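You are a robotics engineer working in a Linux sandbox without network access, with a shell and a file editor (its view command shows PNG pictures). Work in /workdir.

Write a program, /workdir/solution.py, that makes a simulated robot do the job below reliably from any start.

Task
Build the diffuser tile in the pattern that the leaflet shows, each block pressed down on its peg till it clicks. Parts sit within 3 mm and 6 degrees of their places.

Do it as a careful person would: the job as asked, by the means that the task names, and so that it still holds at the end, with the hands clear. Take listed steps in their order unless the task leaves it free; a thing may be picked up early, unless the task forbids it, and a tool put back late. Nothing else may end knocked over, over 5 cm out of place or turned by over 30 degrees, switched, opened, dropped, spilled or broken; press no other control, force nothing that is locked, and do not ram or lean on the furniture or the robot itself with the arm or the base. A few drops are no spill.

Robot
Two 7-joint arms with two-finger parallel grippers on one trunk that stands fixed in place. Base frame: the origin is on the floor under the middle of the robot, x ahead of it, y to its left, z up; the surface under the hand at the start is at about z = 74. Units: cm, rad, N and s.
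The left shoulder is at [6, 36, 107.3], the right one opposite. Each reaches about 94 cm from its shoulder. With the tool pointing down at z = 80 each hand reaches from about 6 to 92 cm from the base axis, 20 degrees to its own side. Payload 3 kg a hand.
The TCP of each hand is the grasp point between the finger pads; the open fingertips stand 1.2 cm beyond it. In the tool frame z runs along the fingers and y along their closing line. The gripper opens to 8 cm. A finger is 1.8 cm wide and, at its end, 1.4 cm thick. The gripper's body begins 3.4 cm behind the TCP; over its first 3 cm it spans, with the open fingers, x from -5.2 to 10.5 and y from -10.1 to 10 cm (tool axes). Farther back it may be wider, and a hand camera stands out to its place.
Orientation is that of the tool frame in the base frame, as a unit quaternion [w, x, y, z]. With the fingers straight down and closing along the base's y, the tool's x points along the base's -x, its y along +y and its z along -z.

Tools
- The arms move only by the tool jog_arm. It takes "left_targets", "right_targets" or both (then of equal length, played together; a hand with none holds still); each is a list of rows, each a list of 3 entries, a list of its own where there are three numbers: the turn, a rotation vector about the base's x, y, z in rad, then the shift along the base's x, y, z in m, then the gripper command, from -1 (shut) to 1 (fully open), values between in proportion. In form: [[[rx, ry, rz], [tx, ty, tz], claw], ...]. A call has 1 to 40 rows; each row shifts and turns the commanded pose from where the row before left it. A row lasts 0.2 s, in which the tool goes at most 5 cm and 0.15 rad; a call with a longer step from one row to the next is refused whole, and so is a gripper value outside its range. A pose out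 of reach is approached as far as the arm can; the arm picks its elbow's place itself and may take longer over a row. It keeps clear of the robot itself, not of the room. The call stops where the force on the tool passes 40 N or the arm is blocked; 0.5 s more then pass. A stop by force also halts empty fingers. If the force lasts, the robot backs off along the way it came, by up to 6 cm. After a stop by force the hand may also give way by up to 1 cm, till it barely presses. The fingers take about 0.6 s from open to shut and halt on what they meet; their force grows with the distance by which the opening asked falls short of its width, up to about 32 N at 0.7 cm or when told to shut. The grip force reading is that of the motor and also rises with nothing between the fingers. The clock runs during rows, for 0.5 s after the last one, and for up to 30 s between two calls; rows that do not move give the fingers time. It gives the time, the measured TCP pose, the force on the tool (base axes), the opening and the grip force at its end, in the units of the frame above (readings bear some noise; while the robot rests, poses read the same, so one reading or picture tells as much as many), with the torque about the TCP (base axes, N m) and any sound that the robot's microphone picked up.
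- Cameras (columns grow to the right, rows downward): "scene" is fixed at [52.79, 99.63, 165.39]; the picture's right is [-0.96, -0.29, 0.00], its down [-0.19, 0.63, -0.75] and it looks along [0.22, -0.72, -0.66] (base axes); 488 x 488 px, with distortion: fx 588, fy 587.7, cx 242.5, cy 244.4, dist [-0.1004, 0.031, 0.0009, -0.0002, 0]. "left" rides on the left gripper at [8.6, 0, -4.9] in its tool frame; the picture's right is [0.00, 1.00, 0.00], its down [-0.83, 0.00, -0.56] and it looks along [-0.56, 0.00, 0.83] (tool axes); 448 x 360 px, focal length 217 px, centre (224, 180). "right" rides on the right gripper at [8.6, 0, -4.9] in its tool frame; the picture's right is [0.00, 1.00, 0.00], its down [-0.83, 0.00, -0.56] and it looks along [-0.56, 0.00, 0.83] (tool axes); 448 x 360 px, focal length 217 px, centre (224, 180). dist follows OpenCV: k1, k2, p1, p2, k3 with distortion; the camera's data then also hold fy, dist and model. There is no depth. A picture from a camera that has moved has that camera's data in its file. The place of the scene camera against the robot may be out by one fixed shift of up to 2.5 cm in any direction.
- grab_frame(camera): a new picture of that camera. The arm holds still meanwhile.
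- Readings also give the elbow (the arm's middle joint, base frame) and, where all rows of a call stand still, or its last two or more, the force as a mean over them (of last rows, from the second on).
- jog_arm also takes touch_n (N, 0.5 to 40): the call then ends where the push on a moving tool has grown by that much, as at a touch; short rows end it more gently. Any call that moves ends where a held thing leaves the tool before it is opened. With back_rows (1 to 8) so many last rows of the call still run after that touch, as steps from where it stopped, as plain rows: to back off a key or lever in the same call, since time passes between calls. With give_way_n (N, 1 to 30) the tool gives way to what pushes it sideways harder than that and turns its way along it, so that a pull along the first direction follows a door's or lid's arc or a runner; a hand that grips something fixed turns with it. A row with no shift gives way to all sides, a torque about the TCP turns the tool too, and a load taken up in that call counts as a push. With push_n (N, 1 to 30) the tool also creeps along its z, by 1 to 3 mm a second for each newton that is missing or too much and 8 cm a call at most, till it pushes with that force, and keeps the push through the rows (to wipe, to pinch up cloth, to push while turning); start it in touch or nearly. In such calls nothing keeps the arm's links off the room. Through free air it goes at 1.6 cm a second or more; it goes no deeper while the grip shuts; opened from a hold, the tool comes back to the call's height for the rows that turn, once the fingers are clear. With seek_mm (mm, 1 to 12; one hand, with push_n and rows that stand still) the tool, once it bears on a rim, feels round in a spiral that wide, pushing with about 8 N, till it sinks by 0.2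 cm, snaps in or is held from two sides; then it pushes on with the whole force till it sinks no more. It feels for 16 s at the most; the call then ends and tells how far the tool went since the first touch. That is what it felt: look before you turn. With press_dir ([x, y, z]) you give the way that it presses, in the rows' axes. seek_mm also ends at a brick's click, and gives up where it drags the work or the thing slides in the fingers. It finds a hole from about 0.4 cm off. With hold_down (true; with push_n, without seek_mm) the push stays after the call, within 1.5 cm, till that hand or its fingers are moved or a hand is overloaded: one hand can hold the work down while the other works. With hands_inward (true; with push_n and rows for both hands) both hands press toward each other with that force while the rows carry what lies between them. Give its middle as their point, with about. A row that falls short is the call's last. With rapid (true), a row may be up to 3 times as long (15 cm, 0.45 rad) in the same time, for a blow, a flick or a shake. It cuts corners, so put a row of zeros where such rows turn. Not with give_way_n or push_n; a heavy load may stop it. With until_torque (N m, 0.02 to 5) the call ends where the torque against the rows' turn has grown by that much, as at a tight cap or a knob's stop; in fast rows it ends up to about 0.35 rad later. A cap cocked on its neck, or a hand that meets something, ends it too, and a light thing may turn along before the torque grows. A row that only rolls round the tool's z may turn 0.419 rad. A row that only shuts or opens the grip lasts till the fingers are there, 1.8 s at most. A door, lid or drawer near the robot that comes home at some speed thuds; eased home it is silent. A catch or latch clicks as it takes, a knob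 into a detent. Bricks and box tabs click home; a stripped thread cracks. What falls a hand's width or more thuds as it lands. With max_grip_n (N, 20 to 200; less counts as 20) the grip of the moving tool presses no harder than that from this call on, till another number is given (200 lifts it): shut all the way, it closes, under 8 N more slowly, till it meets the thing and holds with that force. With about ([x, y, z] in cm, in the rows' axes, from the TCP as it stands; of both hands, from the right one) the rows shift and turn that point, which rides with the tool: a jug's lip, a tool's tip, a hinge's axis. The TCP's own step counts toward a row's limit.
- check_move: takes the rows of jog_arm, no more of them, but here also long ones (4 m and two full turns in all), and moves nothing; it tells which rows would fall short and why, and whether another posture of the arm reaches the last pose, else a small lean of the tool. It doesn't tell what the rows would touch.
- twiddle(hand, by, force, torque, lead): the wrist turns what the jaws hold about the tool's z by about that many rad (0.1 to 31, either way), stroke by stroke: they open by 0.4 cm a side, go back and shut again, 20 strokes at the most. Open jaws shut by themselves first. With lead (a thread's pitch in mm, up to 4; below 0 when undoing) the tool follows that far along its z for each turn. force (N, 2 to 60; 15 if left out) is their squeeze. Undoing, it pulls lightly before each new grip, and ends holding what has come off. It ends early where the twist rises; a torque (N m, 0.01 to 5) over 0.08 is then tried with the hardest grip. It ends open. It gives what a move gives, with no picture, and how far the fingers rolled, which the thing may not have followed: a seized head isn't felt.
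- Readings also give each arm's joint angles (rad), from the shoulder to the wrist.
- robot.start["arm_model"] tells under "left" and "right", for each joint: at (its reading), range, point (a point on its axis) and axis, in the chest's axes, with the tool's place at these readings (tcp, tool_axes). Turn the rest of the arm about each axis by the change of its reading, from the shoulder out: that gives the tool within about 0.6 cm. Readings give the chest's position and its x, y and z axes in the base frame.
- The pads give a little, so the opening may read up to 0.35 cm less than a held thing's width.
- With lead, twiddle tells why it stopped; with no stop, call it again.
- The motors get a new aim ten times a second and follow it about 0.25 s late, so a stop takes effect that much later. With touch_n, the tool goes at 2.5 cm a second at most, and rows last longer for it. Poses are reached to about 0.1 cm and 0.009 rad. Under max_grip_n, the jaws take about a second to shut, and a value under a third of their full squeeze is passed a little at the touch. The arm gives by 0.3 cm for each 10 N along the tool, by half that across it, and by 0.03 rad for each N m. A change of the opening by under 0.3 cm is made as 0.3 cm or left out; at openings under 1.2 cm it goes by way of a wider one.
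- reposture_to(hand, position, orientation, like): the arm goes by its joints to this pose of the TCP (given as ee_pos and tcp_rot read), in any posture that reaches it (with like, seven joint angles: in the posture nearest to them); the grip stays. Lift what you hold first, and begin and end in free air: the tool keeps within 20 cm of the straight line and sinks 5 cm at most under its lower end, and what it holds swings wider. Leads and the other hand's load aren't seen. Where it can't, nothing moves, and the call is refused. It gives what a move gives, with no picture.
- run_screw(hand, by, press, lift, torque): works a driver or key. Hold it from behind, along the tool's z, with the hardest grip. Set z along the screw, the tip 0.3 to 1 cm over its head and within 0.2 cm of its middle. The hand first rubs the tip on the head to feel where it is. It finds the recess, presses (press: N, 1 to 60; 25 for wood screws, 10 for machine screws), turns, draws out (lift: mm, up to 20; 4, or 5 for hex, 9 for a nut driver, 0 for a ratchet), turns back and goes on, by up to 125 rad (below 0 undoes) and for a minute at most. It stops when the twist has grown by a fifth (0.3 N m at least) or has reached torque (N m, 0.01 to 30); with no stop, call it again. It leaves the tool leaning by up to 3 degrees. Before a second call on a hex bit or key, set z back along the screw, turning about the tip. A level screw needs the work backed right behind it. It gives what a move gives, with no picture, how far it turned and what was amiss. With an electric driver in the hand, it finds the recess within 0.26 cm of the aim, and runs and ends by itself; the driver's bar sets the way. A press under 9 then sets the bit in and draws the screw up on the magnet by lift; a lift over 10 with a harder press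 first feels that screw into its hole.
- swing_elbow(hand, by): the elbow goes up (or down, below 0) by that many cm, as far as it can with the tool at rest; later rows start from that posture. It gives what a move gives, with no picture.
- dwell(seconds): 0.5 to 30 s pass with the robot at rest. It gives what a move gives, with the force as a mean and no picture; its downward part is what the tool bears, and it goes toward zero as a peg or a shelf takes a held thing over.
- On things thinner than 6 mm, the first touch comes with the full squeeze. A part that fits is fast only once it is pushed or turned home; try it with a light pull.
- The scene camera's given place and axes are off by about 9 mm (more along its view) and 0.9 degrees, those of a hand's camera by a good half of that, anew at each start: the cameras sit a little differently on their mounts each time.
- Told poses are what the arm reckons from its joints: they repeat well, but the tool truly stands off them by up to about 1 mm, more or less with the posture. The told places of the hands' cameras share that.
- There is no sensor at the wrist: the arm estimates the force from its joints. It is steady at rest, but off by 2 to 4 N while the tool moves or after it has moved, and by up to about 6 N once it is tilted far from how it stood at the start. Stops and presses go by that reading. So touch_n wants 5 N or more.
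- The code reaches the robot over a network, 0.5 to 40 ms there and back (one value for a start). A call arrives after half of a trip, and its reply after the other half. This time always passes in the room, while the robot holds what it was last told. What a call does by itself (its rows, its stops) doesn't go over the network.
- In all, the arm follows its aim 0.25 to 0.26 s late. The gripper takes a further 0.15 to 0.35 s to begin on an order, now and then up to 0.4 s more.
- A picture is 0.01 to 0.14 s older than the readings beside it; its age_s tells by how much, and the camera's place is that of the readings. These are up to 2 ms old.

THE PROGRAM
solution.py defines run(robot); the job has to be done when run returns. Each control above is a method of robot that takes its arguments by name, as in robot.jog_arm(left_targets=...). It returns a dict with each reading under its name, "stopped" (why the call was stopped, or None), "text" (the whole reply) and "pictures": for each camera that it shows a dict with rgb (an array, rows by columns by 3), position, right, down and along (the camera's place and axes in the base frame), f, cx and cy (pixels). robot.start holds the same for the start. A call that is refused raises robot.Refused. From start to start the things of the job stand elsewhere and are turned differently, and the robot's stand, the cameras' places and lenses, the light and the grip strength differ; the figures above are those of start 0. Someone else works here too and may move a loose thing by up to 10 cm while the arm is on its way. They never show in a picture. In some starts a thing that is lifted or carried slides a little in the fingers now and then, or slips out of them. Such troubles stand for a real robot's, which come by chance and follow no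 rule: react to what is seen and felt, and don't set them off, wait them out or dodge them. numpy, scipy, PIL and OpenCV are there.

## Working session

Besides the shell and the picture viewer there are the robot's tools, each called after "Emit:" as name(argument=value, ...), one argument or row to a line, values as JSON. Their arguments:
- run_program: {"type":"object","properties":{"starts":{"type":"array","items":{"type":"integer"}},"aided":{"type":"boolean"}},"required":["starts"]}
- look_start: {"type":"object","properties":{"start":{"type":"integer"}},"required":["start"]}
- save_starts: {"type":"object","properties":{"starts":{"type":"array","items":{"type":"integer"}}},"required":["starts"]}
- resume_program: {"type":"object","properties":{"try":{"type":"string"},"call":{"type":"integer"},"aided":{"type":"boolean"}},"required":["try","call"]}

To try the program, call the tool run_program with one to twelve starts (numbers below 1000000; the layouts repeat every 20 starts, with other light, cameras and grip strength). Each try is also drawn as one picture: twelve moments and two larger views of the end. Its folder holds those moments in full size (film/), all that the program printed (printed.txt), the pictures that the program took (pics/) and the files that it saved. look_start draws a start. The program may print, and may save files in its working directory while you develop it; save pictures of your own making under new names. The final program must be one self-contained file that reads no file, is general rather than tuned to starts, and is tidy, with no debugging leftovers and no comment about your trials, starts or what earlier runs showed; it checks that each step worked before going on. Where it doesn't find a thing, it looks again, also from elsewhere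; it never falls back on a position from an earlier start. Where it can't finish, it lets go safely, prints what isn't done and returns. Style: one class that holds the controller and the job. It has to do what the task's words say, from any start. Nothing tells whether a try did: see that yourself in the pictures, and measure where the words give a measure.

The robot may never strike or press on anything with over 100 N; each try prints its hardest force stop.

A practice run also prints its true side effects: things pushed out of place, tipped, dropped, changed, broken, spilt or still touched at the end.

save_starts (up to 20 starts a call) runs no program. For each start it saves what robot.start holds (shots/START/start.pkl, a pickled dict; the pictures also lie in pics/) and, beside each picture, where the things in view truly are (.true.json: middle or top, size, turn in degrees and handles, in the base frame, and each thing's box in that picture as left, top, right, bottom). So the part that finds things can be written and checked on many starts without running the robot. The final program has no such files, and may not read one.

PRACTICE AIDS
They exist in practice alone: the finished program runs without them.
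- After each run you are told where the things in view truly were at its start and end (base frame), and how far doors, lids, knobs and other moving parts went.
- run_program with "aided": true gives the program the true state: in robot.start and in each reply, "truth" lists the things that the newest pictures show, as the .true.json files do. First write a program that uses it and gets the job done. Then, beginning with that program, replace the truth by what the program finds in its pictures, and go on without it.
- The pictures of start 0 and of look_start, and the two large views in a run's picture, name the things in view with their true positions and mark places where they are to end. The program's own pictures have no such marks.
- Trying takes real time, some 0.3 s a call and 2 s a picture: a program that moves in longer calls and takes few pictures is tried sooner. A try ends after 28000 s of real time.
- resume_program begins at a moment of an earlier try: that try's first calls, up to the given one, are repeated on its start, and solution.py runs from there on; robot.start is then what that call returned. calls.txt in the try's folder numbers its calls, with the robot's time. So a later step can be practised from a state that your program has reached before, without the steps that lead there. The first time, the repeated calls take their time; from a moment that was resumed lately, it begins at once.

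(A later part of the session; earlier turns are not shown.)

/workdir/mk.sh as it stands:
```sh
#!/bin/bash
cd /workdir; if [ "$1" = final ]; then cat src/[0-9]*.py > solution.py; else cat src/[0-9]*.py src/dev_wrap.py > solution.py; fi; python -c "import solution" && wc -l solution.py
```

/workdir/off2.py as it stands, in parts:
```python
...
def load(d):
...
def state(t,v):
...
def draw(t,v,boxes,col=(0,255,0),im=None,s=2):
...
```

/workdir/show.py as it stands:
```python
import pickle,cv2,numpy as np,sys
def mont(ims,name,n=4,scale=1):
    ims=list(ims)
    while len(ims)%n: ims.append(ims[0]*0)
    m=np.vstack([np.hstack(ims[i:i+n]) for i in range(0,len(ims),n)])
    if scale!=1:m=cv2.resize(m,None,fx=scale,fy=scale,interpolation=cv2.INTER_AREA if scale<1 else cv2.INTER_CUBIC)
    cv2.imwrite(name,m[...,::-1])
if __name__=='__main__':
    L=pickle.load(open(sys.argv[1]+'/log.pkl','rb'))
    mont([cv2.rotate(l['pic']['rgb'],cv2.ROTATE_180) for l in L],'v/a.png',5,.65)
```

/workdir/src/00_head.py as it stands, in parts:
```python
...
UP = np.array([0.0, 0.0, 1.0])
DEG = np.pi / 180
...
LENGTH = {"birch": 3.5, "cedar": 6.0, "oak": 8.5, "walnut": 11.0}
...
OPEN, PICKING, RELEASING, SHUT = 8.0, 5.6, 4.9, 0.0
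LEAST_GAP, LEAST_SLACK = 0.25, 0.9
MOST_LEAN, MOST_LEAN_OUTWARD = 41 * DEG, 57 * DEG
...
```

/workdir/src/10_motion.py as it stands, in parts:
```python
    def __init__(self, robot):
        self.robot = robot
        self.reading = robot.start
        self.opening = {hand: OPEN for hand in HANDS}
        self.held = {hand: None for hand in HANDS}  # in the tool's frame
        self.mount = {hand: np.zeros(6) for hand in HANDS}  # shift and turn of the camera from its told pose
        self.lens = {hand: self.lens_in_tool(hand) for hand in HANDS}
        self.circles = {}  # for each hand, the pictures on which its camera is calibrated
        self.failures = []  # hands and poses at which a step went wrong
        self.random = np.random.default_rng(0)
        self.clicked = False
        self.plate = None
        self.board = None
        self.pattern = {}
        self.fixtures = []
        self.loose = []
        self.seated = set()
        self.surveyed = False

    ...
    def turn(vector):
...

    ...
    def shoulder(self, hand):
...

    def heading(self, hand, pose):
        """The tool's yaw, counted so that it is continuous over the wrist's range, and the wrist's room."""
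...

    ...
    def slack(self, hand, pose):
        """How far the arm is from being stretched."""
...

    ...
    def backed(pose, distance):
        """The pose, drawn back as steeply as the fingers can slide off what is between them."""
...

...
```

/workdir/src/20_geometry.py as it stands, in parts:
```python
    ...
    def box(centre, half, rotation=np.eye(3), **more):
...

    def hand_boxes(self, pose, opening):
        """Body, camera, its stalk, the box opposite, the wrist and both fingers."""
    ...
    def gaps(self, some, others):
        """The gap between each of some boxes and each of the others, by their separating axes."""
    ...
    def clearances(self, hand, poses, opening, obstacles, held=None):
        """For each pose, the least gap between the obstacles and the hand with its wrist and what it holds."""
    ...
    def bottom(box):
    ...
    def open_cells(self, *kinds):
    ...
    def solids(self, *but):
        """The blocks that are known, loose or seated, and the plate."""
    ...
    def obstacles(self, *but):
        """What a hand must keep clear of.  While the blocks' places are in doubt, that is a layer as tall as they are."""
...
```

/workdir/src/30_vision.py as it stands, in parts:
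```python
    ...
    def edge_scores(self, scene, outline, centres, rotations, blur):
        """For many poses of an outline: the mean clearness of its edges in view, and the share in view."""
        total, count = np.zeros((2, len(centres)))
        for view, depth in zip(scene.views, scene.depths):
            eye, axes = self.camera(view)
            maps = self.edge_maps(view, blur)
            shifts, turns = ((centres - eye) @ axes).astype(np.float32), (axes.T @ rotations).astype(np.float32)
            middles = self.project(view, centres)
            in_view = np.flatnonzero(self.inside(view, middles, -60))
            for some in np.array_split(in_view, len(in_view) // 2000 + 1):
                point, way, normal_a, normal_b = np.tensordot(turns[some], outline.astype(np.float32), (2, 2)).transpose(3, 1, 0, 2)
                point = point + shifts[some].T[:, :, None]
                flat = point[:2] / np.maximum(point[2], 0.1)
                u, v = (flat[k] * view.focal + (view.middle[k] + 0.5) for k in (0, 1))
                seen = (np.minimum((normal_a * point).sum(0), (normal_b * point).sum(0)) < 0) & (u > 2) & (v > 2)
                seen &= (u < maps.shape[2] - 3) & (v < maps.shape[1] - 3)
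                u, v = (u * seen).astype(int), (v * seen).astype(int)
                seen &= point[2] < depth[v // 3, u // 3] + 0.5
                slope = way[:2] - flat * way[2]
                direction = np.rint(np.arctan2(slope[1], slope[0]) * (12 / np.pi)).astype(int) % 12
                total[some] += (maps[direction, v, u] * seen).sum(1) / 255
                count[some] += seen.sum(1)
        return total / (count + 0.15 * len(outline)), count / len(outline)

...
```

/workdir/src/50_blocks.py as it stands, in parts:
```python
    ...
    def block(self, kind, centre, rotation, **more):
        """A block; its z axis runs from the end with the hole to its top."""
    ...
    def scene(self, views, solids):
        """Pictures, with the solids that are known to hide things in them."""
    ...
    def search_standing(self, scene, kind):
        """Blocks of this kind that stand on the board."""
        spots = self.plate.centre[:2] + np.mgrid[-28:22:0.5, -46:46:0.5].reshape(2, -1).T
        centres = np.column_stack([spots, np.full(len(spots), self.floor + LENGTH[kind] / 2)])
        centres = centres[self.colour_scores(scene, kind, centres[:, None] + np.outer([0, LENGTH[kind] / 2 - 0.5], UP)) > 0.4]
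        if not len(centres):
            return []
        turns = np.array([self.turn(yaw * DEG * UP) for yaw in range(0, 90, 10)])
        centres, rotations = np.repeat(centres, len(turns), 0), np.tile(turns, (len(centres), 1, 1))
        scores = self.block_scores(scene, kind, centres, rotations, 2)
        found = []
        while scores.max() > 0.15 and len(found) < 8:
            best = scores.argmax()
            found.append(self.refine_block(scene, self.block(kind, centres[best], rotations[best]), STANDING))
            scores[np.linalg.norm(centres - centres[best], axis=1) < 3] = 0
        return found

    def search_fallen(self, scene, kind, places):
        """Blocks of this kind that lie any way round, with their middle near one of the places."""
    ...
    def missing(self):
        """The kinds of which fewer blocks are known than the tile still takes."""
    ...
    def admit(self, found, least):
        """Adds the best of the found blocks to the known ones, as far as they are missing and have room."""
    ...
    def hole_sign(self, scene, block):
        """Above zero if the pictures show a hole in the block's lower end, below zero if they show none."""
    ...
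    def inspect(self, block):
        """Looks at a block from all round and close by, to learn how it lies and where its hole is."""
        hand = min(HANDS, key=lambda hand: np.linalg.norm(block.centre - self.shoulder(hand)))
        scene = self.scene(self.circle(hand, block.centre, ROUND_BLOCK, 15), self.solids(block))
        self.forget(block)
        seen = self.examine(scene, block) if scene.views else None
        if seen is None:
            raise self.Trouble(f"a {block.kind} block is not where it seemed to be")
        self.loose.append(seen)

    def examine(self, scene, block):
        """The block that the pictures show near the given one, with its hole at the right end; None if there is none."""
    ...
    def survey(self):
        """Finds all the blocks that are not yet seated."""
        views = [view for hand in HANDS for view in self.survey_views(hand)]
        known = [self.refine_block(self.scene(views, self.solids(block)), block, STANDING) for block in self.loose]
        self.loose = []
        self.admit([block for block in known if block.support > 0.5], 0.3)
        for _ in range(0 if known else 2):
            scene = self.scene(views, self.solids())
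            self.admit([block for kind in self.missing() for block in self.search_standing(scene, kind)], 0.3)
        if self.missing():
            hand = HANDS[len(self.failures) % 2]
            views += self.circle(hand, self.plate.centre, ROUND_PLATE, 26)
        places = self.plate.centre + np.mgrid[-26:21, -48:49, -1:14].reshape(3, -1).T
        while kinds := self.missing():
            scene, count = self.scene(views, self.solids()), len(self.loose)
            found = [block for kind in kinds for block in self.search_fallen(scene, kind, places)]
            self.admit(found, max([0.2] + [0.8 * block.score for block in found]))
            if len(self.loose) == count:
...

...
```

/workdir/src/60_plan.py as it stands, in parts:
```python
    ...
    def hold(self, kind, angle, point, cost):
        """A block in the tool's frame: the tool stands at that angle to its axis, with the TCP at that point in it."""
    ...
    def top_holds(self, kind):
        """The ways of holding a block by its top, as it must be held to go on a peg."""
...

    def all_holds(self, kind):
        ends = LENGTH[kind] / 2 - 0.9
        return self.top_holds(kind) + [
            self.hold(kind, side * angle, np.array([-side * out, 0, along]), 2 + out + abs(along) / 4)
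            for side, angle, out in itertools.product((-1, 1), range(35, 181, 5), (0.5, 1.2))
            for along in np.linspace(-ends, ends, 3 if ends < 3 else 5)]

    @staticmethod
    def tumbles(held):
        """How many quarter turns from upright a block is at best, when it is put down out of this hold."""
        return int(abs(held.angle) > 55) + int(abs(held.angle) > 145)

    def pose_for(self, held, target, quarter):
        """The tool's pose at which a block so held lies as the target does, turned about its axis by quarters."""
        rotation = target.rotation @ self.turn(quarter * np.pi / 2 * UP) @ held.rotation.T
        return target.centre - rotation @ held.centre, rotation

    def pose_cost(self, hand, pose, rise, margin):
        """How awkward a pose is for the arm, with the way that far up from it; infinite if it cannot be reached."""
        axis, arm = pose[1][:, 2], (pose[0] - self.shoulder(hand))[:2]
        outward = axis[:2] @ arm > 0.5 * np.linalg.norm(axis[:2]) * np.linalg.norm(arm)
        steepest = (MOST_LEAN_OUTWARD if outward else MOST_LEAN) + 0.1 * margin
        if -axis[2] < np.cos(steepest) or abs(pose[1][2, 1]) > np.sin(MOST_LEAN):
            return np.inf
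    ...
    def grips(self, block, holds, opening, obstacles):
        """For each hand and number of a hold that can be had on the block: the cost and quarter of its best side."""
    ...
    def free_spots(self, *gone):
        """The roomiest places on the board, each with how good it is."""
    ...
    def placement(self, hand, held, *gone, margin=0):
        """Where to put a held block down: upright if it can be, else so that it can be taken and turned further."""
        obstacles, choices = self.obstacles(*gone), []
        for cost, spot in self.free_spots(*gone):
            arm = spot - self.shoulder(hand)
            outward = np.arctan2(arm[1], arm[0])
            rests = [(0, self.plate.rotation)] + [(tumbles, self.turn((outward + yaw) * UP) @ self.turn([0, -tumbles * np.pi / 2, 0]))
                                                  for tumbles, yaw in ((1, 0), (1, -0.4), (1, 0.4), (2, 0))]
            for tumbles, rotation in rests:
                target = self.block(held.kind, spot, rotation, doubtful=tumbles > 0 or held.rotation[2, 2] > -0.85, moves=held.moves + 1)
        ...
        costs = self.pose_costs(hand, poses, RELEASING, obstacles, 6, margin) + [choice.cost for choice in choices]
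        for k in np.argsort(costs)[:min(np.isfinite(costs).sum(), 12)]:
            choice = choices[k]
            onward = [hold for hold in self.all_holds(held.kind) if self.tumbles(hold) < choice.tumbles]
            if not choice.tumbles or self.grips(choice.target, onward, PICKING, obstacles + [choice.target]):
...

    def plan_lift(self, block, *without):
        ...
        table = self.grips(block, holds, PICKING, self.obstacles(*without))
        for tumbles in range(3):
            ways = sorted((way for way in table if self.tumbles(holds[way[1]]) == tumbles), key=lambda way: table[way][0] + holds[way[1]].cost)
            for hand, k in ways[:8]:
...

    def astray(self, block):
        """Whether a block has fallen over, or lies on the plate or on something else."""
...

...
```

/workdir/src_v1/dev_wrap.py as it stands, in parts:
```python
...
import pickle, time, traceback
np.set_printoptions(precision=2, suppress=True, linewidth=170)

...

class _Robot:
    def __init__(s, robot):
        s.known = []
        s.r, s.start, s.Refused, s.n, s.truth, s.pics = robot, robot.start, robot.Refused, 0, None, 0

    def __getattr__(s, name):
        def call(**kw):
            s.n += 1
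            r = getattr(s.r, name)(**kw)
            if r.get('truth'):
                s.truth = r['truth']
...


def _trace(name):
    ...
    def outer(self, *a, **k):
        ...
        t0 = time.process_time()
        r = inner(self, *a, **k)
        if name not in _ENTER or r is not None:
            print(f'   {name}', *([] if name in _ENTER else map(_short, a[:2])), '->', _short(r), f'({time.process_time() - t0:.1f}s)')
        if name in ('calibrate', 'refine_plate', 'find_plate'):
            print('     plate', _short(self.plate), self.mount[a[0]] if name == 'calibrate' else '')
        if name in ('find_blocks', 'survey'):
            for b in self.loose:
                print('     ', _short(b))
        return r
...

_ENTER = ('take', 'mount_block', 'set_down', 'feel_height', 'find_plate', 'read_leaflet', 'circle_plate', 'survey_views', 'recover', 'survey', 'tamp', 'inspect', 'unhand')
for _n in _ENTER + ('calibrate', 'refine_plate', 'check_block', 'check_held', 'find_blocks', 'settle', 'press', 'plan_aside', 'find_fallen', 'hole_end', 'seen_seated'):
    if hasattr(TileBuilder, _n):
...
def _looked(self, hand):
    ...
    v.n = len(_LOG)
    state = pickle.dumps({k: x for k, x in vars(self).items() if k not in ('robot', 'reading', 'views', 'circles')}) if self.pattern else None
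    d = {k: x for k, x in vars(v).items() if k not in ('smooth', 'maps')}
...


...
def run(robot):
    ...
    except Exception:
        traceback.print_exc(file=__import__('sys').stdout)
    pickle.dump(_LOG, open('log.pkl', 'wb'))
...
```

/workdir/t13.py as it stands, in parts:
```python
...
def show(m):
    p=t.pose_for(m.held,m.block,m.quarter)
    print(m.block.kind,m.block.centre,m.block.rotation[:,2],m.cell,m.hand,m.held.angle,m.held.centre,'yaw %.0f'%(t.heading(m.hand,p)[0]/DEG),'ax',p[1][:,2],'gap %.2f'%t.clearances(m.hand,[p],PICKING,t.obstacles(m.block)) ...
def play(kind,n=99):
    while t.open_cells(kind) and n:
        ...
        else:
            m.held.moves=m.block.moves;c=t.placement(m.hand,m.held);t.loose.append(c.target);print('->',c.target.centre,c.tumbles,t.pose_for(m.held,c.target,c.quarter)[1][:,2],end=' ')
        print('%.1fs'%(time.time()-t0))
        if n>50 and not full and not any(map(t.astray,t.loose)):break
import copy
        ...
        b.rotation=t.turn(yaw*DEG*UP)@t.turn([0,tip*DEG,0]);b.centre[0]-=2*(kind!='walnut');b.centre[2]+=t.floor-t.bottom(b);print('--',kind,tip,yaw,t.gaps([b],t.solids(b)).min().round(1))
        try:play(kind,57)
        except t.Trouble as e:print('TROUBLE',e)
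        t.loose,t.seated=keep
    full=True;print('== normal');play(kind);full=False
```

```bash
cd /workdir && cat > t14.py <<'E'
from off2 import *
t,V=load('runs/009_start6');state(t,V[24]);del t.free_spots;t.failures=[];t.random=np.random.default_rng(0)
for b in t.loose:b.doubtful=False
t.board=t.box([70.7,11,t.floor],[14.5,33.5,0])
b=min([b for b in t.loose if b.kind=='birch'],key=lambda b:abs(b.centre[1]+5))
b.centre=np.array([59.4,3.42,77.56]);b.rotation=t.turn(-31.5*DEG*UP)@t.turn([0,-np.pi/2,0])
holds=t.all_holds('birch');tb=t.grips(b,holds,PICKING,t.obstacles())
for (h,k),(c,q) in sorted(tb.items(),key=lambda kv:kv[1][0]+holds[kv[0][1]].cost):
    if t.tumbles(holds[k])==0:
        ch=t.placement(h,holds[k],b);print(h,holds[k].angle,holds[k].centre,round(c,1),ch and (ch.tumbles,ch.target.centre))
print([ (round(c,1),s[:2].round(0).tolist()) for c,s in t.free_spots(b)])
E
python t14.py | head -40
```

```text
right 50 [-0.32  0.    0.38] 1.1 (1, array([59.4 ,  3.42, 77.56]))
right 55 [-0.29  0.    0.41] 1.1 (1, array([59.4 ,  3.42, 77.56]))
right 55 [0.41 0.   0.9 ] 1.1 (1, array([59.4 ,  3.42, 77.56]))
right 50 [0.33 0.   0.93] 1.1 (1, array([59.4 ,  3.42, 77.56]))
left 35 [-0.41  0.    0.29] 1.4 (1, array([59.4 ,  3.42, 77.56]))
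left 50 [-0.32  0.    0.38] 1.4 (1, array([59.4 ,  3.42, 77.56]))
left 55 [-0.29  0.    0.41] 1.4 (1, array([59.4 ,  3.42, 77.56]))
left 40 [-0.38  0.    0.32] 1.4 (1, array([59.4 ,  3.42, 77.56]))
left 45 [-0.35  0.    0.35] 1.4 (1, array([59.4 ,  3.42, 77.56]))
right 55 [-0.98  0.   -0.08] 1.2 (1, array([59.4 ,  3.42, 77.56]))
right 50 [-0.97  0.   -0.16] 1.4 (1, array([59.4 ,  3.42, 77.56]))
left 35 [0.08 0.   0.98] 1.4 (0, array([59.4 ,  3.42, 77.31]))
left 50 [0.33 0.   0.93] 1.4 (1, array([59.4 ,  3.42, 77.56]))
left 55 [0.41 0.   0.9 ] 1.4 (1, array([59.4 ,  3.42, 77.56]))
left 40 [0.16 0.   0.97] 1.4 (1, array([59.4 ,  3.42, 77.56]))
left 45 [0.25 0.   0.95] 1.4 (1, array([59.4 ,  3.42, 77.56]))
left 55 [-0.98  0.   -0.08] 1.5 (1, array([59.4 ,  3.42, 77.56]))
left -55 [0.29 0.   0.41] 1.8 (1, array([59.4 ,  3.42, 77.56]))
left -55 [0.69 0.   0.98] 1.1 (1, array([59.4 ,  3.42, 77.56]))
right 50 [-0.77  0.    0.92] 1.1 (1, array([59.4 ,  3.42, 77.56]))
right 55 [-0.69  0.    0.98] 1.1 (1, array([59.4 ,  3.42, 77.56]))
left 50 [-0.97  0.   -0.16] 1.6 (1, array([59.4 ,  3.42, 77.56]))
right -55 [0.29 0.   0.41] 1.9 (1, array([59.4 ,  3.42, 77.56]))
right -55 [0.69 0.   0.98] 1.2 (1, array([59.4 ,  3.42, 77.56]))
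left 45 [-0.95  0.   -0.25] 1.8 (1, array([59.4 ,  3.42, 77.56]))
left -55 [ 0.98  0.   -0.08] 1.8 (1, array([59.4 ,  3.42, 77.56]))
left -55 [-0.41  0.    0.9 ] 1.8 (0, array([59.4 ,  3.42, 77.31]))
left -55 [-0.01  0.    1.47] 1.1 (0, array([59.4 ,  3.42, 77.31]))
right 50 [-0.12  0.    1.47] 1.1 (1, array([59.4 ,  3.42, 77.56]))
right 55 [0.01 0.   1.47] 1.1 (1, array([59.4 ,  3.42, 77.56]))
left -55 [1.38 0.   0.5 ] 1.1 (1, array([59.4 ,  3.42, 77.56]))
right 50 [-1.42  0.    0.37] 1.1 (1, array([59.4 ,  3.42, 77.56]))
right 55 [-1.38  0.    0.5 ] 1.1 (1, array([59.4 ,  3.42, 77.56]))
right -55 [ 0.98  0.   -0.08] 1.9 (1, array([59.4 ,  3.42, 77.56]))
right -55 [-0.41  0.    0.9 ] 1.9 (0, array([59.4 ,  3.42, 77.31]))
left 35 [-0.98  0.    0.69] 1.4 (1, array([59.4 ,  3.42, 77.56]))
left 50 [-0.77  0.    0.92] 1.4 (1, array([59.4 ,  3.42, 77.56]))
left 55 [-0.69  0.    0.98] 1.4 (1, array([59.4 ,  3.42, 77.56]))
left 40 [-0.92  0.    0.77] 1.4 (1, array([59.4 ,  3.42, 77.56]))
left 45 [-0.85  0.    0.85] 1.4 (1, array([59.4 ,  3.42, 77.56]))
```

```bash
cd /workdir && python - <<'E'
import re
p='src/60_plan.py';s=open(p).read()
a=s.index("    def all_holds(self, kind):");b=s.index("    def pose_for(")
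s=s[:a]+'''    def all_holds(self, kind):
        """The ways of holding a block from any side."""
        if kind not in self.holds:
            ends = LENGTH[kind] / 2 - 0.9
            self.holds[kind] = self.top_holds(kind) + [
                self.hold(kind, side * angle, np.array([-side * out, 0, along]), 2 + out + abs(along) / 4)
                for side, angle, out in itertools.product((-1, 1), range(35, 181, 5), (0.5, 1.2))
                for along in np.linspace(-ends, ends, 3 if ends < 3 else 5)]
            for held in self.holds[kind]:
                held.tumbles = self.fewest_tumbles(held)
        return self.holds[kind]

    def fewest_tumbles(self, held):
        """How many quarter turns from upright a block is at best, when it is put down out of this hold."""
        for tumbles, quarter in itertools.product(range(2), (0, 2)):
            target = self.block(held.kind, np.zeros(3), self.turn([0, -tumbles * np.pi / 2, 0]))
            pose = self.pose_for(held, target, quarter)
            lowest = min(map(self.bottom, self.hand_boxes(pose, RELEASING)))
            if -pose[1][2, 2] > np.cos(MOST_LEAN_OUTWARD) and lowest > self.bottom(target) + LEAST_GAP:
                return tumbles
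        return 2

'''+s[b:]
s=s.replace("if self.tumbles(hold) < choice.tumbles]","if hold.tumbles < choice.tumbles]")
a=s.index("        for tumbles in range(3):\n            ways");b=s.index("    def astray(")
s=s[:a]+'''        tried = set()
        for hand, k in sorted(table, key=lambda way: (holds[way[1]].tumbles, table[way][0] + holds[way[1]].cost)):
            if (hand, holds[k].angle, holds[k].tumbles) not in tried:
                tried.add((hand, holds[k].angle, holds[k].tumbles))
                choice = self.placement(hand, holds[k], block, *without)
                if choice and choice.tumbles <= holds[k].tumbles:
                    return Record(block=block, hand=hand, held=holds[k], quarter=table[hand, k][1], cell=None)
        return None

'''+s[b:]
open(p,'w').write(s)
p='src/00_head.py';s=open(p).read()
s=s.replace("        self.failures = []  #","        self.holds = {}  # for each kind, the ways of holding it\n        self.failures = []  #")
open(p,'w').write(s)
s=open('t13.py').read()
s=s.replace("play(kind,57)","play(kind,55)").replace("n>50 and not full","not full").replace("def play(kind,n=99)","def play(kind,n=9)").replace("play(kind,55)","play(kind,4)")
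s=s.replace("print(m.block.kind,m.block.centre,m.block.rotation[:,2],m.cell,m.hand,m.held.angle,m.held.centre,'yaw %.0f'%(t.heading(m.hand,p)[0]/DEG),'ax',p[1][:,2],","print('  ',m.block.centre[:2].round(),m.cell,m.hand,m.held.angle,'ax',p[1][:,2].round(1),").replace("c.target.centre,c.tumbles,t.pose_for(m.held,c.target,c.quarter)[1][:,2]","c.target.centre[:2].round(),c.tumbles,t.pose_for(m.held,c.target,c.quarter)[1][:,2].round(1)")
s=s.replace("full=True;print('== normal');play(kind);full=False","full=True;so=sys.stdout;sys.stdout=open('/dev/null','w');play(kind);sys.stdout=so;full=False")
open('t13.py','w').write(s)
E
time python t13.py | cut -c1-140 | head -70
```

```text
-- birch 90 0 3.2Traceback (most recent call last):
  File "/workdir/t13.py", line 22, in <module>
    try:play(kind,4)
        ~~~~^^^^^^^^
  File "/workdir/t13.py", line 10, in play
    n-=1;t0=time.time();m=t.plan(kind);show(m);t.forget(m.block)
                          ~~~~~~^^^^^^
  File "<string>", line 1149, in plan
  File "<string>", line 1146, in attempt
  File "<string>", line 1146, in <genexpr>
  File "<string>", line 1125, in plan_lift
  File "<string>", line 1009, in all_holds
AttributeError: 'TileBuilder' object has no attribute 'holds'. Did you mean: 'hold'?

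real	0m0.599s
user	0m0.618s
sys	0m0.186s
```

```bash
cd /workdir && sed -n 62,72p src/00_head.py; grep -n "failures = " src/*.py
```

```text
src/10_motion.py:9:        self.failures = []  # hands and poses at which a step went wrong
src/60_plan.py:51:        failures = sum(other == hand and np.linalg.norm((place - pose[0])[:2]) < 4 and np.trace(rotation.T @ pose[1]) > 2.85
```

```bash
cd /workdir && sed -i 's/^        self.failures = \[\]  #/        self.holds = {}  # for each kind, the ways of holding it\n&/' src/10_motion.py && time python t13.py | cut -c1-140 | head -70
```

```text
-- birch 90 0 3.2
   [62. -4.] None left -125 ax [ 0.6 -0.  -0.8] gap 0.80 -> [59.  3.] 1 [-0.5  0.3 -0.8] 0.4s
   [59.  3.] None left 35 ax [ 0.7 -0.4 -0.6] gap 0.88 -> [59.  3.] 0 [ 0.6  0.  -0.8] 0.2s
-- birch 90 180 3.2
   [62. -4.] None left 35 ax [ 0.8 -0.  -0.6] gap 0.88 -> [59.  3.] 0 [ 0.6  0.  -0.8] 0.2s
-- birch 90 70 2.9
   [62. -4.] None left -100 ax [ 0.1  0.2 -1. ] gap 0.45 -> [59.  3.] 1 [-0.1  0.1 -1. ] 0.2s
   [59.  3.] None left 35 ax [ 0.7 -0.4 -0.6] gap 0.88 -> [59.  3.] 0 [ 0.6  0.  -0.8] 0.2s
-- birch 180 10 3.1
   [62. -4.] None left 125 ax [ 0.8  0.1 -0.6] gap 0.92 -> [59.  7.] 1 [-0.4  0.4 -0.8] 0.4s
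   [59.  7.] None left -55 ax [ 0.4 -0.4 -0.8] gap 0.39 -> [59.  3.] 0 [ 0.8  0.  -0.6] 0.2s
-- cedar 90 0 6.2
   [57. -4.] None left -55 ax [-0.6 -0.  -0.8] gap 0.39 -> [59. -4.] 0 [ 0.8  0.  -0.6] 0.2s
-- cedar 90 180 6.2
   [57. -4.] None left 35 ax [ 0.8 -0.  -0.6] gap 0.88 -> [59. -4.] 0 [ 0.  -0.6 -0.8] 0.2s
-- cedar 90 70 6.2
   [57. -4.] None left -55 ax [-0.2 -0.5 -0.8] gap 0.39 -> [59. -4.] 0 [ 0.8  0.  -0.6] 0.2s
-- cedar 180 10 6.3
   [57. -4.] None left 150 ax [-0.1  0.5 -0.9] gap 3.03 -> [59. -4.] 2 [ 0.3  0.4 -0.9] 1.2s
   [59. -4.] None left -170 ax [ 0.1 -0.1 -1. ] gap 3.41 -> [59. -4.] 2 [ 0.1 -0.1 -1. ] 1.2s
   [59. -4.] None left -170 ax [ 0.1 -0.1 -1. ] gap 3.41 -> [59. -4.] 2 [ 0.1 -0.1 -1. ] 1.2s
   [59. -4.] None left -170 ax [ 0.1 -0.1 -1. ] gap 3.41 -> [59. -4.] 2 [ 0.1 -0.1 -1. ] 1.3s
-- oak 90 0 4.0
   [71. -4.] None right 90 ax [ 0.  0. -1.] gap 0.60 -> [62. -8.] 1 [-0.  0. -1.] 0.6s
   [62. -8.] None left 50 ax [ 0.6  0.  -0.8] gap 1.00 -> [59. -4.] 0 [ 0.  -0.8 -0.6] 0.3s
-- oak 90 180 4.0
   [71. -4.] None left -55 ax [ 0.6  0.  -0.8] gap 1.00 -> [59. -4.] 0 [ 0.8  0.  -0.6] 0.3s
-- oak 90 70 1.5
   [71. -4.] None right 120 ax [ 0.2  0.5 -0.9] gap 0.63 -> [62. -8.] 1 [-0.5 -0.  -0.9] 0.4s
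   [62. -8.] None left 50 ax [ 0.6  0.  -0.8] gap 1.00 -> [59. -4.] 0 [ 0.  -0.8 -0.6] 0.4s
-- oak 180 10 3.9
   [71. -4.] None right -130 ax [ 0.8  0.1 -0.6] gap 0.92 -> [ 62. -12.] 1 [-0.6 -0.  -0.8] 0.7s
   [ 62. -12.] None left 50 ax [ 0.6  0.  -0.8] gap 1.00 -> [59. -4.] 0 [ 0.  -0.8 -0.6] 0.3s
-- walnut 90 0 4.2
   [83. -4.] None right 110 ax [ 0.3  0.  -0.9] gap 0.38 -> [ 62. -12.] 1 [-0.3 -0.  -0.9] 0.5s
   [ 62. -12.] None right -55 ax [ 0.6  0.  -0.8] gap 1.09 -> [59. -8.] 0 [ 0.8  0.  -0.6] 0.3s
-- walnut 90 180 4.2
   [83. -4.] None right -70 ax [ 0.3  0.  -0.9] gap 0.38 -> [62. -8.] 1 [ 0.3  0.2 -0.9] 0.3s
   [62. -8.] None right -55 ax [ 0.5  0.3 -0.8] gap 1.09 -> [59. -8.] 0 [ 0.8  0.  -0.6] 0.3s
-- walnut 90 70 0.4
   [83. -4.] None right 115 ax [ 0.1  0.4 -0.9] gap 1.03 -> [ 62. -12.] 1 [-0.4 -0.  -0.9] 0.3s
   [ 62. -12.] None right -55 ax [ 0.6  0.  -0.8] gap 1.09 -> [59. -8.] 0 [ 0.8  0.  -0.6] 0.3s
-- walnut 180 10 3.9
   [83. -4.] None right -125 ax [ 0.8  0.1 -0.6] gap 2.39 -> [ 62. -16.] 1 [-0.6  0.  -0.8] 0.4s
   [ 62. -16.] None right -55 ax [ 0.6 -0.  -0.8] gap 1.09 -> [59. -8.] 0 [ 0.8  0.  -0.6] 0.3s
real	0m19.337s
user	0m19.109s
sys	0m0.432s
```

```bash
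cd /workdir && cat > t14.py <<'E'
from off2 import *
t,V=load('runs/009_start6');state(t,V[24]);del t.free_spots;t.failures=[];t.random=np.random.default_rng(0)
for b in t.loose:b.doubtful=False
t.board=t.box([70.7,11,t.floor],[14.5,33.5,0])
t.loose=[b for b in t.loose if b.kind!='birch'];t.seated=set(t.open_cells('birch'))
b=min([b for b in t.loose if b.kind=='cedar'],key=lambda b:abs(b.centre[1]-26))
b.centre=np.array([57.4,-4.15,78.56]);b.rotation=t.turn(10*DEG*UP)@t.turn([0,np.pi,0])
holds=t.all_holds('cedar');tb=t.grips(b,holds,PICKING,t.obstacles())
n=0
for (h,k),(c,q) in sorted(tb.items(),key=lambda kv:kv[1][0]+holds[kv[0][1]].cost):
    if holds[k].tumbles<2 and n<14:
        n+=1;ch=t.placement(h,holds[k],b);print(h,holds[k].angle,holds[k].centre,round(c,1),ch and (ch.tumbles,ch.target.centre))
print([ (round(float(c),1),s[:2].round(0).tolist()) for c,s in t.free_spots(b)])
E
python t14.py | head -40
```

```text
left 125 [0.29 0.   0.41] 1.6 (2, array([59.4 , -4.15, 78.56]))
right -135 [1.13 0.   1.84] 1.1 (2, array([59.4 , -4.15, 78.56]))
right -140 [0.97 0.   1.93] 1.1 (2, array([59.4 , -4.15, 78.56]))
right -145 [0.79 0.   2.01] 1.1 (2, array([59.4 , -4.15, 78.56]))
left -135 [1.13 0.   1.84] 1.1 (2, array([59.4 , -4.15, 78.56]))
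left -145 [0.79 0.   2.01] 1.1 (2, array([59.4 , -4.15, 78.56]))
left -140 [0.97 0.   1.93] 1.1 (2, array([59.4 , -4.15, 78.56]))
left 125 [-1.43  0.    1.61] 1.1 (2, array([59.4 , -4.15, 78.56]))
right 125 [0.29 0.   0.41] 1.7 (2, array([59.4 , -4.15, 78.56]))
right 125 [-1.43  0.    1.61] 1.2 (2, array([59.4 , -4.15, 78.56]))
left 125 [0.69 0.   0.98] 1.1 (2, array([59.4 , -4.15, 78.56]))
right 125 [0.69 0.   0.98] 1.2 (2, array([59.4 , -4.15, 78.56]))
right -145 [-0.98  0.    0.69] 1.5 (2, array([59.4 , -4.15, 78.56]))
left -145 [-0.98  0.    0.69] 1.5 (2, array([59.4 , -4.15, 78.56]))
[(4.2, [59.0, -4.0]), (4.3, [59.0, -8.0]), (4.4, [59.0, -12.0]), (4.5, [59.0, -16.0]), (4.7, [59.0, -19.0]), (4.7, [59.0, -0.0]), (4.8, [59.0, 22.0]), (5.0, [59.0, 19.0]), (5.0, [59.0, 26.0]), (5.3, [59.0, 30.0]), (5.6, [59.0, 34.0]), (5.8, [62.0, -8.0]), (5.8, [59.0, 38.0]), (5.9, [59.0, 3.0]), (6.0, [62.0, -4.0]), (6.0, [62.0, -16.0]), (6.1, [59.0, 15.0]), (6.2, [62.0, -12.0]), (6.2, [59.0, 41.0]), (6.4, [62.0, -19.0]), (6.6, [59.0, 7.0]), (6.7, [59.0, 11.0]), (6.8, [62.0, 26.0]), (6.8, [62.0, 30.0])]
```

```bash
cd /workdir && cat >> t14.py <<'E'
print('----')
for ang in (125,-125,-130,-135):
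  held=[h for h in holds if h.angle==ang and h.tumbles==1][0]
  spot=np.array([62.2,-11.7,77.56]);arm=spot-t.shoulder('right');o=np.arctan2(arm[1],arm[0])
  tg=t.block('cedar',spot,t.turn(o*UP)@t.turn([0,-np.pi/2,0]))
  for q in (0,2):
    p=t.pose_for(held,tg,q)
    if p[1][2,2]<0:print(ang,q,p[0],p[1][:,2],t.pose_cost('right',p,6,0),t.slack('right',p),t.heading('right',p)[1],t.clearances('right',[p,t.backed(p,2.5)],RELEASING,t.obstacles(b)),t.gaps([tg],t.solids(b)).min())
E
python t14.py | sed -n '/----/,$p'
```

```text
----
125 2 [ 64.13 -10.87  78.06] [-0.53 -0.23 -0.82] 0.8182460338425047 3.5452383187108865 0.5061454830783556 [-1.59 -1.59] 5.161459063462186
-125 0 [ 64.13 -10.87  78.06] [-0.53 -0.23 -0.82] 0.5564360601890634 3.5452383187108865 2.076941809873252 [-1.06 -0.18] 5.161459063462186
-130 0 [ 64.13 -10.87  78.06] [-0.59 -0.26 -0.77] 1.0688378659422968 1.603412861952421 2.076941809873252 [-1.57 -0.67] 5.161459063462186
-135 0 [ 64.13 -10.87  78.06] [-0.65 -0.28 -0.71] inf -0.30870017325773347 2.076941809873252 [-2.48 -0.77] 5.161459063462186
```

```bash
cd /workdir && python - <<'E'
p='src/60_plan.py';s=open(p).read()
a=s.index("            arm = spot - self.shoulder(hand)");b=s.index("            for tumbles, rotation in rests:")
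s=s[:a]+s[b:]
s=s.replace('''        obstacles, choices = self.obstacles(*gone), []
''','''        obstacles, choices = self.obstacles(*gone), []
        rests = [(tumbles, self.turn(yaw * DEG * UP) @ self.plate.rotation @ self.turn([0, -tumbles * np.pi / 2, 0]))
                 for tumbles, yaws in enumerate(([0], range(0, 360, 30), [0])) for yaw in yaws]
''').replace("min(np.isfinite(costs).sum(), 12)","min(np.isfinite(costs).sum(), 40)")
open(p,'w').write(s)
E
time python t13.py | cut -c1-140 | head -70
```

```text
-- birch 90 0 3.2
   [62. -4.] None left -125 ax [ 0.6 -0.  -0.8] gap 0.80 -> [59.  3.] 1 [-0.   0.6 -0.8] 0.5s
   [59.  3.] None left -55 ax [ 0.  -0.6 -0.8] gap 0.39 -> [59.  3.] 0 [ 0.8  0.  -0.6] 0.3s
-- birch 90 180 3.2
   [62. -4.] None left 35 ax [ 0.8 -0.  -0.6] gap 0.88 -> [59.  3.] 0 [ 0.6  0.  -0.8] 0.3s
-- birch 90 70 2.9
   [62. -4.] None left -100 ax [ 0.1  0.2 -1. ] gap 0.45 -> [59.  3.] 1 [-0.   0.2 -1. ] 0.3s
   [59.  3.] None left -55 ax [ 0.  -0.6 -0.8] gap 0.39 -> [59.  3.] 0 [ 0.8  0.  -0.6] 0.3s
-- birch 180 10 3.1
   [62. -4.] None left 125 ax [ 0.8  0.1 -0.6] gap 0.92 -> [59.  3.] 1 [ 0.3 -0.5 -0.8] 0.5s
   [59.  3.] None right -55 ax [-0.3  0.5 -0.8] gap 0.34 -> [59.  3.] 0 [ 0.8  0.  -0.6] 0.3s
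-- cedar 90 0 6.2
   [57. -4.] None left -55 ax [-0.6 -0.  -0.8] gap 0.39 -> [59. -4.] 0 [ 0.8  0.  -0.6] 0.3s
-- cedar 90 180 6.2
   [57. -4.] None left 35 ax [ 0.8 -0.  -0.6] gap 0.88 -> [59. -4.] 0 [ 0.  -0.6 -0.8] 0.3s
-- cedar 90 70 6.2
   [57. -4.] None left -55 ax [-0.2 -0.5 -0.8] gap 0.39 -> [59. -4.] 0 [ 0.8  0.  -0.6] 0.3s
-- cedar 180 10 6.3
   [57. -4.] None left 125 ax [ 0.8  0.1 -0.6] gap 1.38 -> [59. -4.] 1 [ 0.  -0.6 -0.8] 0.4s
   [59. -4.] None right -55 ax [-0.   0.6 -0.8] gap 0.39 -> [59. -4.] 0 [ 0.8  0.  -0.6] 0.3s
-- oak 90 0 4.0
   [71. -4.] None right 90 ax [ 0.  0. -1.] gap 0.60 -> [59. -4.] 1 [ 0.  0. -1.] 0.6s
   [59. -4.] None right 50 ax [ 0.  -0.6 -0.8] gap 0.71 -> [59. -4.] 0 [ 0.8  0.  -0.6] 0.3s
-- oak 90 180 4.0
   [71. -4.] None left -55 ax [ 0.6  0.  -0.8] gap 1.00 -> [59. -4.] 0 [ 0.8  0.  -0.6] 0.4s
-- oak 90 70 1.5
   [71. -4.] None right 120 ax [ 0.2  0.5 -0.9] gap 0.63 -> [59. -4.] 1 [-0.   0.5 -0.9] 0.4s
   [59. -4.] None right 50 ax [ 0.  -0.6 -0.8] gap 0.71 -> [59. -4.] 0 [ 0.8  0.  -0.6] 0.3s
-- oak 180 10 3.9
   [71. -4.] None left 125 ax [ 0.8  0.1 -0.6] gap 2.00 -> [59. -4.] 1 [ 0.  -0.6 -0.8] 0.6s
   [59. -4.] None right -55 ax [-0.   0.6 -0.8] gap 1.09 -> [59. -4.] 0 [ 0.8  0.  -0.6] 0.4s
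-- walnut 90 0 4.2
   [83. -4.] None right 110 ax [ 0.3  0.  -0.9] gap 0.38 -> [59. -8.] 1 [-0.   0.3 -0.9] 0.6s
   [59. -8.] None left -55 ax [ 0.  -0.6 -0.8] gap 1.09 -> [59. -8.] 0 [ 0.8  0.  -0.6] 0.4s
-- walnut 90 180 4.2
   [83. -4.] None right -70 ax [ 0.3  0.  -0.9] gap 0.38 -> [59. -8.] 1 [-0.   0.3 -0.9] 0.4s
   [59. -8.] None right -55 ax [-0.   0.6 -0.8] gap 1.09 -> [59. -8.] 0 [ 0.8  0.  -0.6] 0.4s
-- walnut 90 70 0.4
   [83. -4.] None right 115 ax [ 0.1  0.4 -0.9] gap 1.03 -> [59. -8.] 1 [-0.   0.4 -0.9] 0.3s
   [59. -8.] None left -55 ax [ 0.  -0.6 -0.8] gap 1.09 -> [59. -8.] 0 [ 0.8  0.  -0.6] 0.4s
-- walnut 180 10 3.9
   [83. -4.] None right -125 ax [ 0.8  0.1 -0.6] gap 2.39 -> [ 59. -12.] 1 [ 0.  -0.6 -0.8] 0.5s
   [ 59. -12.] None right -55 ax [-0.   0.6 -0.8] gap 1.09 -> [59. -8.] 0 [ 0.8  0.  -0.6] 0.4s
real	0m16.972s
user	0m16.776s
sys	0m0.384s
```

```bash
cd /workdir && cat > t15.py <<'E'
from off2 import *
t,V=load('runs/009_start6');state(t,V[44]);del t.free_spots;t.failures=[];t.random=np.random.default_rng(0)
for b in t.loose:b.doubtful=False
print([(b.kind,b.centre[:2].round().tolist()) for b in t.loose],len(t.seated),t.missing())
print([x for x in V[47].l['truth'] if x.get('tilt',0)>5])
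views=V[44:52]
places = t.plate.centre + np.mgrid[-26:21, -48:49, -1:14].reshape(3, -1).T
t0=time.time();sc=t.scene(views,t.solids())
for kind in LENGTH:
    t0=time.time();F=t.search_fallen(sc,kind,places);print(kind,'%.1fs'%(time.time()-t0))
    for b in F[:3]:print('  ',b.centre,b.rotation[:,2],'%.2f %.2f'%(b.score,b.support))
    if kind=='oak':best=max(F,key=lambda b:b.score)
t0=time.time();e=t.examine(sc,best);print(e.centre,e.rotation[:,2],t.hole_sign(sc,e),time.time()-t0)
mont([draw(t,v,[e],s=1) for v in views],'v/a.png')
E
python t15.py
```

```text
[] 8 ['oak', 'walnut']
[{'name': 'long oak block', 'centre': [74.8, -8.7, 77.6], 'size': [4.0, 4.0, 8.5], 'yaw': 177.0, 'tilt': 90, 'foot_top_z': [75.6, 79.6]}]
birch 7.1s
   [68.18  8.51 81.46] [ 1.   -0.04  0.08] 0.32 0.43
   [96.78 31.23 80.46] [-0.76 -0.01 -0.65] 0.32 0.58
   [96.34 31.18 83.58] [ 0.99 -0.1   0.07] 0.30 0.53
cedar 2.7s
   [68.47 13.78 81.74] [-0.05  0.18  0.98] 0.37 0.49
   [72.75 10.2  81.59] [-0.05  1.    0.04] 0.36 0.55
   [72.53  9.55 82.89] [-0.02  0.99  0.17] 0.34 0.52
oak 2.3s
   [74.81 -8.45 77.54] [ 0.36 -0.93 -0.01] 0.58 0.85
   [74.81 -8.45 77.54] [-0.36  0.93  0.01] 0.58 0.85
   [50.72 26.98 77.34] [-0.09  0.9  -0.44] 0.43 0.77
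walnut 2.7s
   [82.59 -4.22 80.97] [-0.   -0.01  1.  ] 0.47 0.73
   [82.42 34.03 81.17] [-0. -0.  1.] 0.45 0.67
   [82.48 26.74 81.16] [-0.01 -0.01  1.  ] 0.46 0.78
[74.81 -8.45 77.54] [ 0.36 -0.93 -0.  ] 0.6666667 2.472482204437256
```

View /workdir/v/a.png

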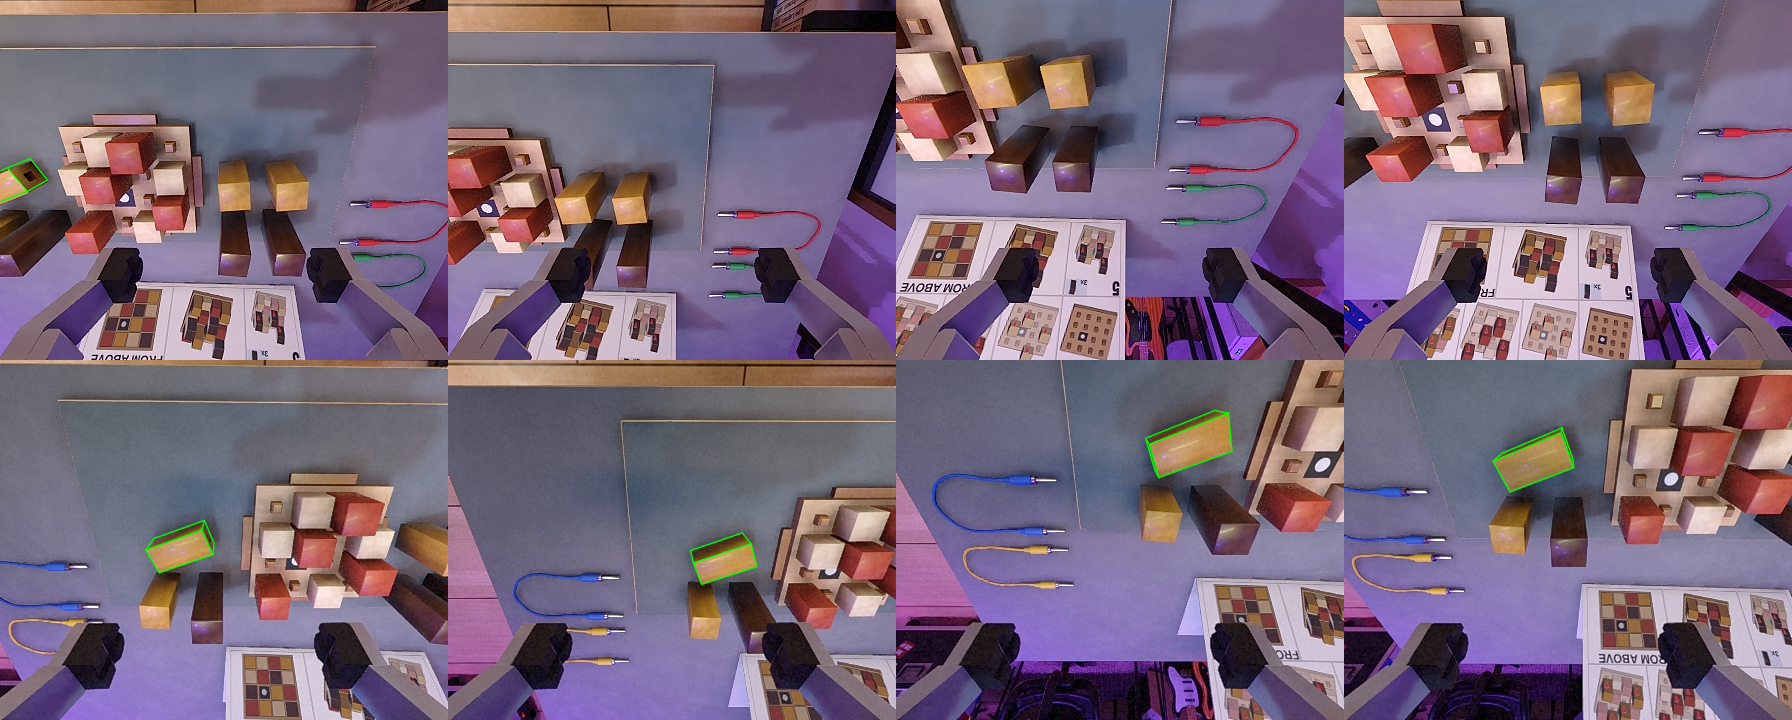

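```bash
cd /workdir && sed -i 's/return total \/ (count + 0.15 \* len(outline)), count/return total \/ (count + 0.1 * len(outline) * len(scene.views)), count/' src/30_vision.py && cat > t16.py <<'E'
from off2 import *
import re
for n in (1,2,3,6,7,8):
    d=f'runs/009_start{n}';t,V=load(d);txt=open(d+'/printed.txt').read()
    groups=[[int(x) for x in re.findall(r'view (\d+)\n',g.split('>>')[0])][:4] for g in txt.split('>> survey_views')[1:]]
    ids=groups[0]+groups[1]
    later=[v for v in V[ids[-1]+1:] if v.l['state']][0];state(t,later);vars(t).pop('free_spots',0);t.failures=[];t.loose=[];t.board=None
    G={V[g[0]].hand:[V[i] for i in g] for g in groups[:2]};t.survey_views=lambda h:G[h]
    t.circle=lambda *a:print('circle') or []
    t0=time.time();t.survey()
    T=[x for x in V[ids[0]].l['truth']+V[ids[2]].l['truth']+V[ids[4]].l['truth']+V[ids[6]].l['truth'] if 'block' in x['name']]
    err=[min(np.linalg.norm(b.centre-x['centre']) for x in T) for b in t.loose]
    print(n,len(t.loose),'%.0fs'%(time.time()-t0),'err %.2f'%max(err),{k:'%.2f/%.2f'%(min(b.score for b in t.loose if b.kind==k),min(b.support for b in t.loose if b.kind==k)) for k in LENGTH},t.board.centre,t.board.half)
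    views=G['left']+G['right'];sc=t.scene(views,t.solids());places = t.plate.centre + np.mgrid[-26:21, -48:49, -1:14].reshape(3, -1).T
    print('   false standing',{k:round(float(max([b.score for b in t.search_standing(sc,k) if t.gaps([b],t.solids()).min()>-.5]+[0])),2) for k in LENGTH},'fallen',{k:round(float(max([b.score for b in t.search_fallen(sc,k,places) if t.gaps([b],t.solids()).min()>-.5]+[0])),2) for k in LENGTH})
E
time python t16.py
```

```text
1 15 4s err 0.25 {'birch': '0.32/0.60', 'cedar': '0.37/0.62', 'oak': '0.35/0.62', 'walnut': '0.33/0.48'} [70.75 10.97 75.5 ] [14.55 33.51  0.  ]
   false standing {'birch': 0.0, 'cedar': 0.0, 'oak': 0.0, 'walnut': 0.0} fallen {'birch': 0.0, 'cedar': 0.0, 'oak': 0.25, 'walnut': 0.23}
2 15 4s err 0.20 {'birch': '0.32/0.72', 'cedar': '0.40/0.84', 'oak': '0.34/0.82', 'walnut': '0.35/0.74'} [70.71 10.96 75.52] [14.4  33.53  0.  ]
   false standing {'birch': 0.0, 'cedar': 0.0, 'oak': 0.0, 'walnut': 0.0} fallen {'birch': 0.0, 'cedar': 0.0, 'oak': 0.28, 'walnut': 0.18}
3 15 4s err 0.24 {'birch': '0.30/0.75', 'cedar': '0.40/0.85', 'oak': '0.36/0.83', 'walnut': '0.37/0.75'} [71.04 10.96 75.47] [14.61 33.58  0.  ]
   false standing {'birch': 0.0, 'cedar': 0.0, 'oak': 0.0, 'walnut': 0.0} fallen {'birch': 0.0, 'cedar': 0.0, 'oak': 0.27, 'walnut': 0.2}
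6 15 4s err 0.36 {'birch': '0.32/0.73', 'cedar': '0.39/0.71', 'oak': '0.34/0.78', 'walnut': '0.38/0.73'} [71.21 11.16 75.53] [14.77 33.49  0.  ]
   false standing {'birch': 0.0, 'cedar': 0.0, 'oak': 0.0, 'walnut': 0.0} fallen {'birch': 0.0, 'cedar': 0.0, 'oak': 0.28, 'walnut': 0.22}
7 15 4s err 0.17 {'birch': '0.34/0.75', 'cedar': '0.39/0.88', 'oak': '0.35/0.86', 'walnut': '0.40/0.83'} [70.88 10.91 75.58] [14.57 33.56  0.  ]
   false standing {'birch': 0.0, 'cedar': 0.0, 'oak': 0.13, 'walnut': 0.14} fallen {'birch': 0.0, 'cedar': 0.0, 'oak': 0.29, 'walnut': 0.15}
8 15 4s err 0.22 {'birch': '0.31/0.71', 'cedar': '0.39/0.76', 'oak': '0.33/0.71', 'walnut': '0.35/0.70'} [70.95 10.93 75.62] [14.64 33.51  0.  ]
   false standing {'birch': 0.0, 'cedar': 0.0, 'oak': 0.0, 'walnut': 0.0} fallen {'birch': 0.0, 'cedar': 0.0, 'oak': 0.28, 'walnut': 0.18}
real	1m42.818s
user	2m32.410s
sys	0m0.998s
```

```bash
cd /workdir && python - <<'E'
p='src/50_blocks.py';s=open(p).read()
s=s.replace("while scores.max() > 0.15 and","while scores.max() > 0.12 and")
s=s.replace("if block.support > 0.5], 0.3)","if block.support > 0.4], 0.22)")
s=s.replace("self.search_standing(scene, kind)], 0.3)","self.search_standing(scene, kind)], 0.22)")
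s=s.replace('''            self.admit(found, max([0.2] + [0.8 * block.score for block in found]))''','''            for block in found:
                block.score *= 0.7 ** sum(np.linalg.norm(block.centre - place) < 4 for place in self.mirages)
            self.admit(found, max([0.1] + [0.8 * block.score for block in found]))''')
s=s.replace('''        if seen is None:
''','''        if seen is None:
            self.mirages.append(block.centre)
''')
open(p,'w').write(s)
p='src/10_motion.py';s=open(p).read()
s=s.replace("        self.random =","        self.mirages = []  # places where a block seemed to be, but was not\n        self.random =")
open(p,'w').write(s)
p='src/dev_wrap.py';s=open(p).read()
s=s.replace("np.set_printoptions(","""import builtins, sys, zlib
_OUT = open('trace.txt', 'w')


def print(*a):
    builtins.print(*a, file=_OUT, flush=True)
    if str(a[0]).startswith(('Trouble', 'END', 'Not done', 'The ', 'INJECT')):
        builtins.print(*a)


np.set_printoptions(""",1)
s=s.replace("""            r = getattr(s.r, name)(**kw)
""","""            h = 'left' if 'left_targets' in kw else 'right'
            rows = kw.get(h + '_targets', [])
            if s.armed and name == 'jog_arm' and len(rows) > 2 and len(kw) == 1 and rows[0][2] == -1:
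                s.armed = False
                k = int(s.rng.integers(1, len(rows) + 1)) if s.rng.random() < _LATE else int(s.rng.integers(1, min(len(rows), 4) + 1))
                r = s.r.jog_arm(**{h + '_targets': rows[:k]})
                print('INJECT drop at', np.array(r[h + '_ee_pos']), 'row', k, 'of', len(rows))
                s.r.jog_arm(**{h + '_targets': [[[0, 0, 0], [0, 0, 0], 0.2]] * 3})
                kw = {h + '_targets': [[[0, 0, 0], [0, 0, 0.02], 0.2]] + [[[0, 0, 0], [0, 0, 0], -1]] * 5}
                s.n += 2
            r = getattr(s.r, name)(**kw)
""")
s=s.replace("        s.known = []\n","""        s.known = []
        s.rng = np.random.default_rng(zlib.crc32(np.ascontiguousarray(robot.start['pictures']['left']['rgb']).tobytes()))
        s.armed = False
        s.rate = _RATE * (s.rng.random() < _SHARE)
""")
s=s.replace("class _Robot:","_RATE, _SHARE, _LATE = 0.2, 0.5, 0.6\n\n\nclass _Robot:")
s=s.replace("""        r = inner(self, *a, **k)
""","""        r = inner(self, *a, **k)
        if name == 'take':
            self.robot.armed = self.robot.rng.random() < self.robot.rate
""")
s=s.replace("if name in ('find_blocks', 'survey'):","if name in ('inspect', 'survey'):").replace("for b in self.loose:\n","for b in self.loose[-1 if name == 'inspect' else 0:]:\n")
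s=s.replace("'circle_plate', 'survey_views', 'recover', 'survey', 'tamp', 'inspect', 'unhand')","'survey_views', 'recover', 'survey', 'tamp', 'inspect', 'press_home', 'find_peg')")
s=s.replace("'find_blocks', 'settle', 'press', 'plan_aside', 'find_fallen', 'hole_end', 'seen_seated')","'settle', 'press', 'examine', 'hole_sign', 'placement_')")
s=s.replace("('robot', 'reading', 'views', 'circles')","('robot', 'reading', 'views', 'circles', 'holds')")
s=s.replace("traceback.print_exc(file=__import__('sys').stdout)","print('END EXCEPTION', traceback.format_exc())")
open(p,'w').write(s)
E
cp -r src src_v2 && ./mk.sh
```

```text
1555 solution.py
```

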